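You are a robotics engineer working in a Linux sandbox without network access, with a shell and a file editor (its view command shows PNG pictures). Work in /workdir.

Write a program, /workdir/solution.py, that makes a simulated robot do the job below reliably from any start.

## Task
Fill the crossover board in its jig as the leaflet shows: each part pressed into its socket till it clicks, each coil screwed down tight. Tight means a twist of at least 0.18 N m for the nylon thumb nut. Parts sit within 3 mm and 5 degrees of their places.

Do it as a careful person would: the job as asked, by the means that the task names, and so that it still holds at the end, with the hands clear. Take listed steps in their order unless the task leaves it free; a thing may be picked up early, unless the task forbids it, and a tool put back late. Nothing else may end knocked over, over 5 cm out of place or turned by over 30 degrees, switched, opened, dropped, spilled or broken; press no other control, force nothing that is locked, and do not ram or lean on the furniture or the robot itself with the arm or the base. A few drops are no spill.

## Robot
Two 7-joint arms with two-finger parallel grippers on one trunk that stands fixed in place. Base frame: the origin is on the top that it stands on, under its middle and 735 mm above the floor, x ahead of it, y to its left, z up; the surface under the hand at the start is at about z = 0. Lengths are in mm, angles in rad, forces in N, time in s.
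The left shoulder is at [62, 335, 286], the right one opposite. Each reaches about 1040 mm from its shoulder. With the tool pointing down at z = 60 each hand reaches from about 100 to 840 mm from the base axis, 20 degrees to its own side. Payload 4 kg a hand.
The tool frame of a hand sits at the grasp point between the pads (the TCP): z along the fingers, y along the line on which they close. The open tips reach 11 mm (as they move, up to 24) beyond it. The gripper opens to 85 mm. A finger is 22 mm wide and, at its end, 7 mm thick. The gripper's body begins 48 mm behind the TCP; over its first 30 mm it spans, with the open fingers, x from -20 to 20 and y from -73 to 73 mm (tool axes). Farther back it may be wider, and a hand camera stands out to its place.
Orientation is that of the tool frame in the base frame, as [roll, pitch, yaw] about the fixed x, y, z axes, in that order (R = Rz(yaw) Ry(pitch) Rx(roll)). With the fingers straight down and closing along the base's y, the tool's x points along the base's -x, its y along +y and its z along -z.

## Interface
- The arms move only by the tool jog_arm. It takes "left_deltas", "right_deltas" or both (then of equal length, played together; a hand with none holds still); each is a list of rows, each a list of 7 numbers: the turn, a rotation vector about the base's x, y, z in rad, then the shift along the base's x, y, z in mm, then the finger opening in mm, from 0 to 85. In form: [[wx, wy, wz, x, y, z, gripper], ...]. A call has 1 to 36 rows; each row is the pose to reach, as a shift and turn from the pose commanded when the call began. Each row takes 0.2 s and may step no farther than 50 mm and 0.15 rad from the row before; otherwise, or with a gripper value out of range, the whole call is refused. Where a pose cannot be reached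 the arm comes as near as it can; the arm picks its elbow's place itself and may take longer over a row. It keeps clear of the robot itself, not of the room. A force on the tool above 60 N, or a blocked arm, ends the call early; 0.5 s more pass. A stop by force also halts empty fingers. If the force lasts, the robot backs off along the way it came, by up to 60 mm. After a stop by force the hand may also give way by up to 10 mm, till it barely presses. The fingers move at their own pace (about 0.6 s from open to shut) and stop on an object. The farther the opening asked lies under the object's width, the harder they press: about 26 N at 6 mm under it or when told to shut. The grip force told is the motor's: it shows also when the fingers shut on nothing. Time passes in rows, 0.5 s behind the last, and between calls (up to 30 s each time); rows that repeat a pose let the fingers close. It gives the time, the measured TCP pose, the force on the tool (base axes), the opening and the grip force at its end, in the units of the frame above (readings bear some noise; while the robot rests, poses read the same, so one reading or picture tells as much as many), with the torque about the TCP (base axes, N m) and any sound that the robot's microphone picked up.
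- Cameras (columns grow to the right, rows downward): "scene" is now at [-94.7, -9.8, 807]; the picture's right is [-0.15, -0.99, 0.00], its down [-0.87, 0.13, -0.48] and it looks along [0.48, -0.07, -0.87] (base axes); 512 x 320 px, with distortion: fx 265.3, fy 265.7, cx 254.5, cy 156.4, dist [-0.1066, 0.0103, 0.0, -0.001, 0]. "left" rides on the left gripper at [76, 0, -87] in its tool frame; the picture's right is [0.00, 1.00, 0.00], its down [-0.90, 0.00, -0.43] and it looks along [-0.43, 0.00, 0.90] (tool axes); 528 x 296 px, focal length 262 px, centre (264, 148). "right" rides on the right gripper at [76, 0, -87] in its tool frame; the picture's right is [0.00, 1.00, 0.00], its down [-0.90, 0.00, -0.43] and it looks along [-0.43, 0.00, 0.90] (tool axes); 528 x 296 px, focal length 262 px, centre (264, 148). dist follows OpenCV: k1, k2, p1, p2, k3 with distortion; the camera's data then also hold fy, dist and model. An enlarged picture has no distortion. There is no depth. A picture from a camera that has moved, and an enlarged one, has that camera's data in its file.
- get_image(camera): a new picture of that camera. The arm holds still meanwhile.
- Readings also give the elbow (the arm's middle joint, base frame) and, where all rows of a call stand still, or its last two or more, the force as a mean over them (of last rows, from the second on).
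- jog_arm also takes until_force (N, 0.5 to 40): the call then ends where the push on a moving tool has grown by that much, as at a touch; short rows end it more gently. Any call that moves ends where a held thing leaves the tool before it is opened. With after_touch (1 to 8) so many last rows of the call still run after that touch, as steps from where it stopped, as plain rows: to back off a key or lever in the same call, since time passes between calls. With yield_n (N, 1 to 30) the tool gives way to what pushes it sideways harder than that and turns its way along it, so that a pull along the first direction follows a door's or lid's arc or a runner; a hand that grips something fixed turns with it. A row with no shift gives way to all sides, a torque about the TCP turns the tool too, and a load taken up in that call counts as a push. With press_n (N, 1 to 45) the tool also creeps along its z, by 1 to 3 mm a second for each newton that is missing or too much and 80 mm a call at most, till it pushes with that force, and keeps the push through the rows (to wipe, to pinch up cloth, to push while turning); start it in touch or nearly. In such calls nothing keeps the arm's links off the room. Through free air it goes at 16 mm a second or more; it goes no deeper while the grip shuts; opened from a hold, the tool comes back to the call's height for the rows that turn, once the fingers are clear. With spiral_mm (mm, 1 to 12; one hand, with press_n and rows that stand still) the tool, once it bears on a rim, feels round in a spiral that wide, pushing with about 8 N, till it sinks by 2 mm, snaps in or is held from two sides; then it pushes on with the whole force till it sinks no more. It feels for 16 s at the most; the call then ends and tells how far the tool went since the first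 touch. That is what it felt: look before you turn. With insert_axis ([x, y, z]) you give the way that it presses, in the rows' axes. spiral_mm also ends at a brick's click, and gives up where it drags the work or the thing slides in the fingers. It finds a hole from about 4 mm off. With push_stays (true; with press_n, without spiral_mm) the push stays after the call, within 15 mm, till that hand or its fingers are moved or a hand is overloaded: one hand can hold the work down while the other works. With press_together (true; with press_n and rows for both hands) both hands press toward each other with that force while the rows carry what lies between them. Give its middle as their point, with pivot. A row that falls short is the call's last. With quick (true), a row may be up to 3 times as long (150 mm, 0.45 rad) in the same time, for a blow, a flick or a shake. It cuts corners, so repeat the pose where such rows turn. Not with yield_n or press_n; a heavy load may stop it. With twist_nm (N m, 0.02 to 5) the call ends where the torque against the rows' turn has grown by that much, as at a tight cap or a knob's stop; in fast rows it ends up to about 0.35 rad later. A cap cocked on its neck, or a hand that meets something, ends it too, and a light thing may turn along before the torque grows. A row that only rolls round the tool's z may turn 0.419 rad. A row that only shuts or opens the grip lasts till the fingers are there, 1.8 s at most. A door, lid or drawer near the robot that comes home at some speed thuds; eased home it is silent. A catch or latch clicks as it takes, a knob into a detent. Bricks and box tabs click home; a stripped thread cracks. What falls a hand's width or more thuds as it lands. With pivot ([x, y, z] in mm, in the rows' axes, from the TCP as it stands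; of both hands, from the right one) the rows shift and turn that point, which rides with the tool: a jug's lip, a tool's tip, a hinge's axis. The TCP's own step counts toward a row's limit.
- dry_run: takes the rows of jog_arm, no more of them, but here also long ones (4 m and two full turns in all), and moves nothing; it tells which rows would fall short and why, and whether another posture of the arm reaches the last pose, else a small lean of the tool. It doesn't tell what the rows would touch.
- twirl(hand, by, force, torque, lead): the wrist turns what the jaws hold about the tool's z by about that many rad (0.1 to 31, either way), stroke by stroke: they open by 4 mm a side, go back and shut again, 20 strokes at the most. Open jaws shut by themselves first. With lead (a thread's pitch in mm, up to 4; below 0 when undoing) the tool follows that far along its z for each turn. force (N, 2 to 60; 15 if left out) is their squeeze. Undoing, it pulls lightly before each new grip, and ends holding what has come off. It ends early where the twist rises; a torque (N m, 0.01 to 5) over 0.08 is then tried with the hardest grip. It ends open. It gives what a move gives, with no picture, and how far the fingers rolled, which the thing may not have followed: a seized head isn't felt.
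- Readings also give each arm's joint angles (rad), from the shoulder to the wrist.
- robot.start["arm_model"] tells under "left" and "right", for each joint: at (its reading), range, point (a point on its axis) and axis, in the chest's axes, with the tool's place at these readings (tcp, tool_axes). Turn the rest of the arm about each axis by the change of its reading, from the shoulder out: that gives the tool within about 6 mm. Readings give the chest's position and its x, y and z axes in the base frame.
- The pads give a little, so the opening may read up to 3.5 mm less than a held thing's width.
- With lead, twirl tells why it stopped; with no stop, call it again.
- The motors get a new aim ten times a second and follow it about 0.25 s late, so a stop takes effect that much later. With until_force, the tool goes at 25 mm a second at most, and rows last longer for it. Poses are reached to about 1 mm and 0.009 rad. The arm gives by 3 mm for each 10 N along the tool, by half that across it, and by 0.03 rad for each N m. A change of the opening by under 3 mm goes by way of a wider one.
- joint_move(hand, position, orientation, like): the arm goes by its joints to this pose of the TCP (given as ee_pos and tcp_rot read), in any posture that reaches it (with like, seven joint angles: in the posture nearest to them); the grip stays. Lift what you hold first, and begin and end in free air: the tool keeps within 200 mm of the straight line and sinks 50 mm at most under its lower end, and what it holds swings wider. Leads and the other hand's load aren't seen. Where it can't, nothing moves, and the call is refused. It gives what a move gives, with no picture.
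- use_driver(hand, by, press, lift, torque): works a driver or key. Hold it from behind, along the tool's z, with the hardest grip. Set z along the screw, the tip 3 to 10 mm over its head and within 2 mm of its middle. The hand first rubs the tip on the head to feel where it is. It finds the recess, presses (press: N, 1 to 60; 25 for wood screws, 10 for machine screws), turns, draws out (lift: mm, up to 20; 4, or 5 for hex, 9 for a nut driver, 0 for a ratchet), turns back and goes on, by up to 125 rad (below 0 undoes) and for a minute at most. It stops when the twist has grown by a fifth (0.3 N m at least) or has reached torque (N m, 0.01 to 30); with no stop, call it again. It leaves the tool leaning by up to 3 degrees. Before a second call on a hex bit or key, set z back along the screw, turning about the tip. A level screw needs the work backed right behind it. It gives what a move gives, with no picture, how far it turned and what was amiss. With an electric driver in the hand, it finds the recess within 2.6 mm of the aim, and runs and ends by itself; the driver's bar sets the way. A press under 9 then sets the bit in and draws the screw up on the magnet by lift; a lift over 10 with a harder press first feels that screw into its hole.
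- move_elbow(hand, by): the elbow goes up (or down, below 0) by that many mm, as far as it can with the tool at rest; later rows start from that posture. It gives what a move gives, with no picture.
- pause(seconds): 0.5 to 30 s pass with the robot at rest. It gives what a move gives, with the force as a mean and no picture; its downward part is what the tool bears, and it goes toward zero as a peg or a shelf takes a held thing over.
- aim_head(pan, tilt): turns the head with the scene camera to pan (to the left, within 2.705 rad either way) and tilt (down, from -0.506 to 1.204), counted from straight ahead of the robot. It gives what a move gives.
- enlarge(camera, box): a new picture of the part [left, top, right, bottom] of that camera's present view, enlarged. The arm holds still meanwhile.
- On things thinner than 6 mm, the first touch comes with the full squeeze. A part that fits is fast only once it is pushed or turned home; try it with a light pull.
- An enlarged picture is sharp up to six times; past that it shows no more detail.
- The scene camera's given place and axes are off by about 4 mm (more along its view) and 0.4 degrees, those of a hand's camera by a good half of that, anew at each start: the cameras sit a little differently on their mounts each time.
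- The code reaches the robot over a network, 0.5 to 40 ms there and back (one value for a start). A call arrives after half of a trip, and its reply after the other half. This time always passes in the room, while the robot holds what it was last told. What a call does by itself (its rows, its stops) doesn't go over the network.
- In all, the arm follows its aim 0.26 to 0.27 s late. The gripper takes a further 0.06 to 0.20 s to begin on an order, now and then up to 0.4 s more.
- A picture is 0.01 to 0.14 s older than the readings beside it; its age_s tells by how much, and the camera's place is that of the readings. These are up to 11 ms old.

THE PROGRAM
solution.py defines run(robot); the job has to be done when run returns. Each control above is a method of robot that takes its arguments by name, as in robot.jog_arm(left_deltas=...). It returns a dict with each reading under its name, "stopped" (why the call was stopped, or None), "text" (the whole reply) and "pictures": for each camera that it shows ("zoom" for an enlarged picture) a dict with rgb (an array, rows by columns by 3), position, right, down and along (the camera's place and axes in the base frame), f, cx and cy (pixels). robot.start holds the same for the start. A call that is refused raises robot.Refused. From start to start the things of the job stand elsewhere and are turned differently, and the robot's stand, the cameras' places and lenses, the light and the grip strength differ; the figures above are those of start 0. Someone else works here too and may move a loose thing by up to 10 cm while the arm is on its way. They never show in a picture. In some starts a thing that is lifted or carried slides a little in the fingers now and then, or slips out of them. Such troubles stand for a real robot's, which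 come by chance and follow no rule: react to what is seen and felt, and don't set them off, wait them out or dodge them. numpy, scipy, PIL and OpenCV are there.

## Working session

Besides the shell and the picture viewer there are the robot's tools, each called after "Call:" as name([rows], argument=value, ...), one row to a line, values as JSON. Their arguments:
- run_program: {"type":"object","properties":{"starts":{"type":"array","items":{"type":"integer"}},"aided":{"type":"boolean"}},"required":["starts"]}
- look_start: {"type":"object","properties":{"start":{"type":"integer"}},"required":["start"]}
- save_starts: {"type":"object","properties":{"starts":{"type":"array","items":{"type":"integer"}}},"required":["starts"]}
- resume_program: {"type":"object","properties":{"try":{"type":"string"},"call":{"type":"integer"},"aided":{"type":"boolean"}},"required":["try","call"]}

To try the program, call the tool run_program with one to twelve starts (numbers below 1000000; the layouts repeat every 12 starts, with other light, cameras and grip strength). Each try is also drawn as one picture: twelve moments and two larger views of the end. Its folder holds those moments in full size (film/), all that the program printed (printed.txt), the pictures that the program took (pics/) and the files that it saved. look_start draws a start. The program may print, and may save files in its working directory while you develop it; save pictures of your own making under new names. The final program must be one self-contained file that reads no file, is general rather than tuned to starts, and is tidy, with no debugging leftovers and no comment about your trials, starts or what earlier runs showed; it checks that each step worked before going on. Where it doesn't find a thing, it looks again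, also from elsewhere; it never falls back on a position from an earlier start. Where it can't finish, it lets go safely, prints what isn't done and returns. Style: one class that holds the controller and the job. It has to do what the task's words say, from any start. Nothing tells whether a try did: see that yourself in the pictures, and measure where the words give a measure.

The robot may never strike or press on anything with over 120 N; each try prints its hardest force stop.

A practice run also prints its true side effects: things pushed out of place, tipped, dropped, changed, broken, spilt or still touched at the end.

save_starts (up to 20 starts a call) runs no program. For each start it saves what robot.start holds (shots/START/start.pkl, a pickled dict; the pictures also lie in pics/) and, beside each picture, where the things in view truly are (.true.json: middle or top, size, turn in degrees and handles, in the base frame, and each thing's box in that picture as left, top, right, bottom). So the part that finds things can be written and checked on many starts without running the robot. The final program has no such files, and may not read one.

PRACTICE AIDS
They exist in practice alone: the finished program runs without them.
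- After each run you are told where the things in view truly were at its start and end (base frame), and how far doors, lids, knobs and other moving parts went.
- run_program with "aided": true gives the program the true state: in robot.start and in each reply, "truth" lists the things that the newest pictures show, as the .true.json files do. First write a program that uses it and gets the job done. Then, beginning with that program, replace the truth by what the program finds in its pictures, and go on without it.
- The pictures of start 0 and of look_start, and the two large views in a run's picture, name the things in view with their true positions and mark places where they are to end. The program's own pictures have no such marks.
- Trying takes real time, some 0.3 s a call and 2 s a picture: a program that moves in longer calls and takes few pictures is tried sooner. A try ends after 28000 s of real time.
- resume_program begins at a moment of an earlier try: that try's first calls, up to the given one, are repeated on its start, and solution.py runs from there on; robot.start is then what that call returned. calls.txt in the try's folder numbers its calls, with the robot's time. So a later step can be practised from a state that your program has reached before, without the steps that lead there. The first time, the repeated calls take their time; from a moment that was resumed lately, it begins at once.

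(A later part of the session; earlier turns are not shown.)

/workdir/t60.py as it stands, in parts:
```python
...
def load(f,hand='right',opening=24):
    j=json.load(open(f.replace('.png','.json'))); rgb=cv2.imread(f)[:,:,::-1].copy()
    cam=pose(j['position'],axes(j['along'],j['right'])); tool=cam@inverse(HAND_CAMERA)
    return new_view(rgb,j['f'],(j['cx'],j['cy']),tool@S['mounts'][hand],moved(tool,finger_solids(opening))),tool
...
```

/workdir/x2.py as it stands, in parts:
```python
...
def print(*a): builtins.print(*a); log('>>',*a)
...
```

```bash
cd /workdir; python - <<'E'
import cv2,numpy as np,json
ims=[cv2.imread(f'runs/038_start90/pics/{k}_zoom.png') for k in (560,576,592)]
print([i.shape for i in ims])
cv2.imwrite('my/a.png',np.hstack(ims))
E
grep -rn "stopped:\|fingers rolled" runs/0[0-3]*/printed.txt | cut -c1-260 | head -60
```

```text
[(296, 528, 3), (296, 528, 3), (296, 528, 3)]
runs/007_start0/printed.txt:17:twirl t 82.8 p [371.1, -82.2, 69.0] rot [-3.136, 0.007, 3.116] F [0.2, 0.1, -0.3] T [0.02, -0.04, 0.01] op 35.3 gf 0.0 q [1.297, 0.724, 0.923, 2.021, -0.808, 0.808, -3.06] ['fingers rolled: 16.232', 'strokes: 6']
runs/007_start0/printed.txt:18:104.9270544052124 {'stopped': None, 'time': 82.8, 'fingers rolled': 16.232, 'strokes': 6}
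runs/007_start0/printed.txt:19:twirl t 153.8 p [372.2, -82.3, 66.2] rot [-3.134, 0.0, 3.105] F [-0.9, 0.6, 0.1] T [-0.01, -0.01, -0.03] op 35.3 gf 0.1 q [1.293, 0.74, 0.932, 2.014, -0.822, 0.824, -3.054] ['fingers rolled: 15.708', 'strokes: 6']
runs/007_start0/printed.txt:20:149.878582239151 {'stopped': None, 'time': 153.8, 'fingers rolled': 15.708, 'strokes': 6}
runs/007_start0/printed.txt:22:twirl t 192.1 p [372.3, -82.8, 64.7] rot [3.138, -0.009, -1.592] F [-0.3, -0.5, -0.6] T [-0.01, 0.02, -0.01] op 35.3 gf 0.2 q [1.03, 0.616, 0.511, 2.004, -0.476, 0.648, -1.799] ['fingers rolled: 5.603', 'strokes: 4', 'stopped: th
runs/007_start0/printed.txt:23:91.1667754650116 {'stopped': 'the twist at the wrist rose to the torque asked for', 'time': 192.1, 'fingers rolled': 5.603, 'strokes': 4}
runs/008_start0/printed.txt:30:twirl t 123.5 p [372.3, -81.8, 64.6] rot [-3.138, 0.003, 0.517] F [-0.3, -0.2, 0.2] T [0.01, 0.01, -0.02] op 35.7 gf 0.2 q [0.463, 0.602, -0.286, 1.984, 0.283, 0.595, -0.421] ['fingers rolled: 5.62', 'strokes: 4', 'stopped: the t
runs/014_start8/printed.txt:1:Trouble at 328 s: the left hand was stopped: stopped in row 12 (left hand): the force on the tool passed its limit at 65 N (the readings are from after the stop) (hand on the other arm); the commanded pose is now the measured one.
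runs/015_start32/printed.txt:3:Trouble at 1276 s: the left hand was stopped: stopped in row 1 (left hand): the held thing left the tool; the commanded pose is now the measured one.
runs/018_start39/printed.txt:1:429.6 [321.9, -170.6, 62.7] [3.136, -0.003, -2.492] 36.1 [-0.8, -0.2, 0.0] [-0.01, 0.0, 0.0] 0.0 ['fingers rolled: 3.997', 'strokes: 3']
runs/018_start39/printed.txt:4:457.9 [321.2, -170.4, 61.9] [3.135, 0.0, 3.133] 36.7 [-0.1, -0.5, -0.2] [0.01, -0.01, -0.01] 0.0 ['fingers rolled: 3.997', 'strokes: 3']
runs/018_start39/printed.txt:7:480.3 [321.0, -170.1, 61.6] [-3.135, 0.003, -0.705] 35.8 [-0.5, -0.2, 0.7] [0.03, -0.01, 0.01] 0.0 ['fingers rolled: 0.663', 'strokes: 2', 'stopped: the twist at the wrist rose to the torque asked for']
runs/019_start39/printed.txt:1:471.2 [322.1, -170.7, 62.8] [3.133, -0.002, -1.079] 36.9 [-0.8, -0.2, 0.0] [-0.01, 0.0, 0.0] 0.0 ['fingers rolled: 12.008', 'strokes: 6']
runs/019_start39/printed.txt:4:548.8 [321.4, -170.4, 63.6] [3.138, 0.016, 0.349] 36.9 [-0.1, -0.5, -0.2] [0.01, -0.01, -0.01] 0.0 ['fingers rolled: 7.505', 'strokes: 10']
runs/021_start39/printed.txt:4:444.7 [321.7, -170.1, 62.3] -0.761 35.6 [-1.3, -0.2, 0.0] [0.01, 0.02, -0.02] 0.1 ['fingers rolled: 2.845', 'strokes: 4', 'stopped: the twist at the wrist rose to the torque asked for']
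runs/021_start39/printed.txt:7:456.0 [321.6, -170.0, 62.2] -0.846 35.6 [1.1, 0.2, -0.4] [0.03, 0.01, -0.02] 0.1 ['fingers rolled: 0.017', 'strokes: 2', 'stopped: the twist at the wrist rose to the torque asked for']
runs/021_start39/printed.txt:10:467.2 [321.8, -169.9, 62.2] -0.965 35.6 [0.2, 0.0, 0.5] [-0.01, 0.03, -0.01] 0.1 ['fingers rolled: 0.017', 'strokes: 2', 'stopped: the twist at the wrist rose to the torque asked for']
runs/021_start39/printed.txt:13:478.7 [321.9, -169.9, 62.1] -1.081 35.6 [0.6, -0.8, 0.4] [0.03, -0.05, -0.02] 0.1 ['fingers rolled: 0.017', 'strokes: 2', 'stopped: the twist at the wrist rose to the torque asked for']
runs/021_start39/printed.txt:16:490.2 [322.0, -170.1, 62.1] -1.199 35.6 [-0.8, -0.3, 0.1] [-0.01, 0.0, 0.01] 0.0 ['fingers rolled: 0.017', 'strokes: 2', 'stopped: the twist at the wrist rose to the torque asked for']
runs/021_start39/printed.txt:19:498.9 [322.7, -169.8, 61.6] -2.696 35.6 [0.1, 0.5, 0.7] [-0.03, 0.03, 0.03] 0.1 ['fingers rolled: 1.501', 'strokes: 2']
runs/021_start39/printed.txt:21:511.2 [322.7, -170.0, 61.5] -2.808 35.6 [-0.1, 0.8, -0.1] [0.01, 0.0, 0.01] 0.1 ['fingers rolled: 0.017', 'strokes: 2', 'stopped: the twist at the wrist rose to the torque asked for']
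runs/022_start45/printed.txt:10:Trouble at 2718 s: the left hand was stopped: stopped in row 4 (left hand): the arm was blocked (hand on something outside); the commanded pose is now the measured one.
runs/038_start90/printed.txt:23:fingers rolled: 5.829
runs/038_start90/printed.txt:25:stopped: the twist at the wrist rose to the torque asked f
```

View /workdir/my/a.png

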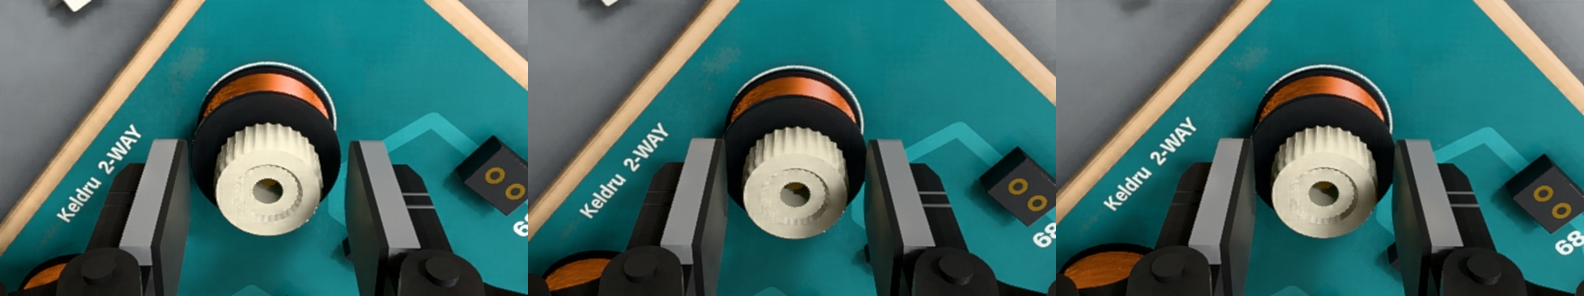

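```bash
cd /workdir; cat > t91.py <<'E'
import cv2,numpy as np,json
from scipy.optimize import minimize
tiles=[]
for k in (560,576,592):
    im=cv2.imread(f'runs/038_start90/pics/{k}_zoom.png'); j=json.load(open(f'runs/038_start90/pics/{k}_zoom.json'))
    if k==560: print(j)
    P=np.array(j['position']); R=np.array([j['right'],j['down'],j['along']]); f,cx,cy=j['f'],j['cx'],j['cy']
    g=cv2.cvtColor(im,cv2.COLOR_BGR2GRAY).astype(np.float32)
    def proj(p):
        c=(p-P)@R.T; return np.stack([cx+f*c[...,0]/c[...,2],cy+f*c[...,1]/c[...,2]],-1).astype(np.float32)
    def samp(p):
        u=proj(p); return cv2.remap(g,u[...,0],u[...,1],cv2.INTER_LINEAR)
    # centre from the dark bore on the top face
    xs=np.arange(-16,16,.1); X,Y=np.meshgrid(372+xs,-255+xs); top=samp(np.stack([X,Y,0*X+44],-1))
    if k==560: ref=top; c=np.array([372.,-255.]); d=(0,0)
    else:
        w=np.eye(2,3,dtype=np.float32); m=(np.hypot(X-372,Y+255)<6).astype(np.uint8)
        _,w=cv2.findTransformECC(ref,top,w,cv2.MOTION_TRANSLATION,(3,100,1e-5),m,5); d=w[:,2]*.1
    c=np.array([372.,-255.])+d
    toward=np.arctan2(*(P[:2]-c)[::-1]) if k==560 else toward
    a=toward+np.radians(np.arange(-60,60,.25)); z=np.linspace(43,36,40); A,Zz=np.meshgrid(a,z)
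    side=samp(np.stack([c[0]+11.6*np.cos(A),c[1]+11.6*np.sin(A),Zz],-1)); prof=side[8:32].mean(0); prof=prof-cv2.GaussianBlur(prof[None],(0,0),30)[0]
    n=np.arange(15,45); F=np.array([(prof*np.hanning(len(prof))*np.exp(-1j*m*(a-toward))).sum() for m in n]); 
    if k==560: best=np.abs(F).argmax()
    print(k,'shift',np.round(d,2),'teeth',n[best],'phase as turn (deg)',round(np.degrees(np.angle(F[best]))/n[best],2),'period',round(360/n[best],1))
    tiles.append(cv2.resize(side,(960,120)).clip(0,255).astype(np.uint8))
cv2.imwrite('my/a.png',np.vstack(tiles))
E
python t91.py; tail -32 runs/038_start90/printed.txt | grep -E "time|right_tcp"; sed -n 1,24p runs/021_start39/printed.txt | cut -c1-200
```

```text
{'position': [418.9, -314.5, 148.5], 'right': [-0.7785, -0.6276, 0.0028], 'down': [-0.5684, 0.7069, 0.421], 'along': [-0.2663, 0.3261, -0.9071], 'f': 595.9, 'cx': 261.7, 'cy': 86.5, 'age_s': 0.04}
560 shift [0 0] teeth 32 phase as turn (deg) 1.6 period 11.2
576 shift [-0.19  0.58] teeth 32 phase as turn (deg) 2.04 period 11.2
592 shift [0.02 0.04] teeth 32 phase as turn (deg) 2.7 period 11.2
0.2 time: 1739.3
right_tcp_rot: [-3.142, -0.01, -0.883]
0.24 time: 1758.4
right_tcp_rot: [-3.134, -0.002, -1.786]
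418.1 [322.2, -170.5, 62.8] -1.654 31.4 [0.4, -0.6, -0.1] [-0.01, -0.01, 0.01] 0.0 []
[322.0, -170.0, 41.0] 39.0
0.09
444.7 [321.7, -170.1, 62.3] -0.761 35.6 [-1.3, -0.2, 0.0] [0.01, 0.02, -0.02] 0.1 ['fingers rolled: 2.845', 'strokes: 4', 'stopped: the twist at the wrist rose to the torque asked for']
[322.0, -170.0, 41.0] -149.0
0.14
456.0 [321.6, -170.0, 62.2] -0.846 35.6 [1.1, 0.2, -0.4] [0.03, 0.01, -0.02] 0.1 ['fingers rolled: 0.017', 'strokes: 2', 'stopped: the twist at the wrist rose to the torque asked for']
[322.0, -170.0, 41.0] -154.0
0.18
467.2 [321.8, -169.9, 62.2] -0.965 35.6 [0.2, 0.0, 0.5] [-0.01, 0.03, -0.01] 0.1 ['fingers rolled: 0.017', 'strokes: 2', 'stopped: the twist at the wrist rose to the torque asked for']
[322.0, -170.0, 41.0] -161.0
0.22
478.7 [321.9, -169.9, 62.1] -1.081 35.6 [0.6, -0.8, 0.4] [0.03, -0.05, -0.02] 0.1 ['fingers rolled: 0.017', 'strokes: 2', 'stopped: the twist at the wrist rose to the torque asked for']
[322.0, -170.0, 41.0] -168.0
0.26
490.2 [322.0, -170.1, 62.1] -1.199 35.6 [-0.8, -0.3, 0.1] [-0.01, 0.0, 0.01] 0.0 ['fingers rolled: 0.017', 'strokes: 2', 'stopped: the twist at the wrist rose to the torque asked for']
[322.0, -170.0, 41.0] -170.0
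0.3
498.9 [322.7, -169.8, 61.6] -2.696 35.6 [0.1, 0.5, 0.7] [-0.03, 0.03, 0.03] 0.1 ['fingers rolled: 1.501', 'strokes: 2']
[322.0, -170.0, 41.0] -171.0
511.2 [322.7, -170.0, 61.5] -2.808 35.6 [-0.1, 0.8, -0.1] [0.01, 0.0, 0.01] 0.1 ['fingers rolled: 0.017', 'strokes: 2', 'stopped: the twist at the wrist rose to the torque asked for']
[322.0, -170.0, 41.0] -172.0
```

View /workdir/my/a.png

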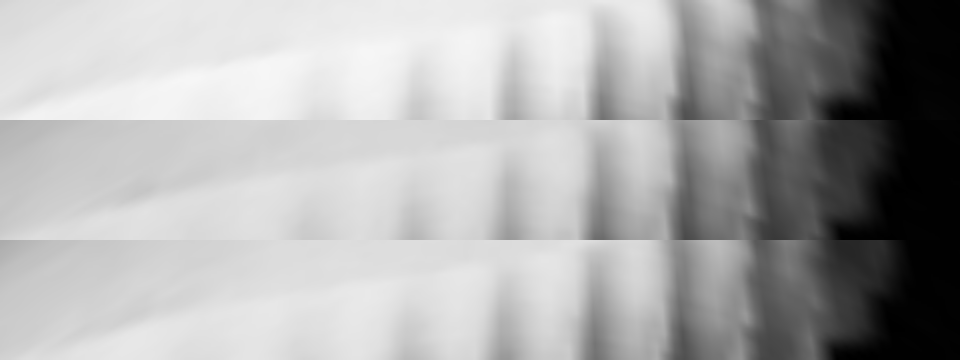

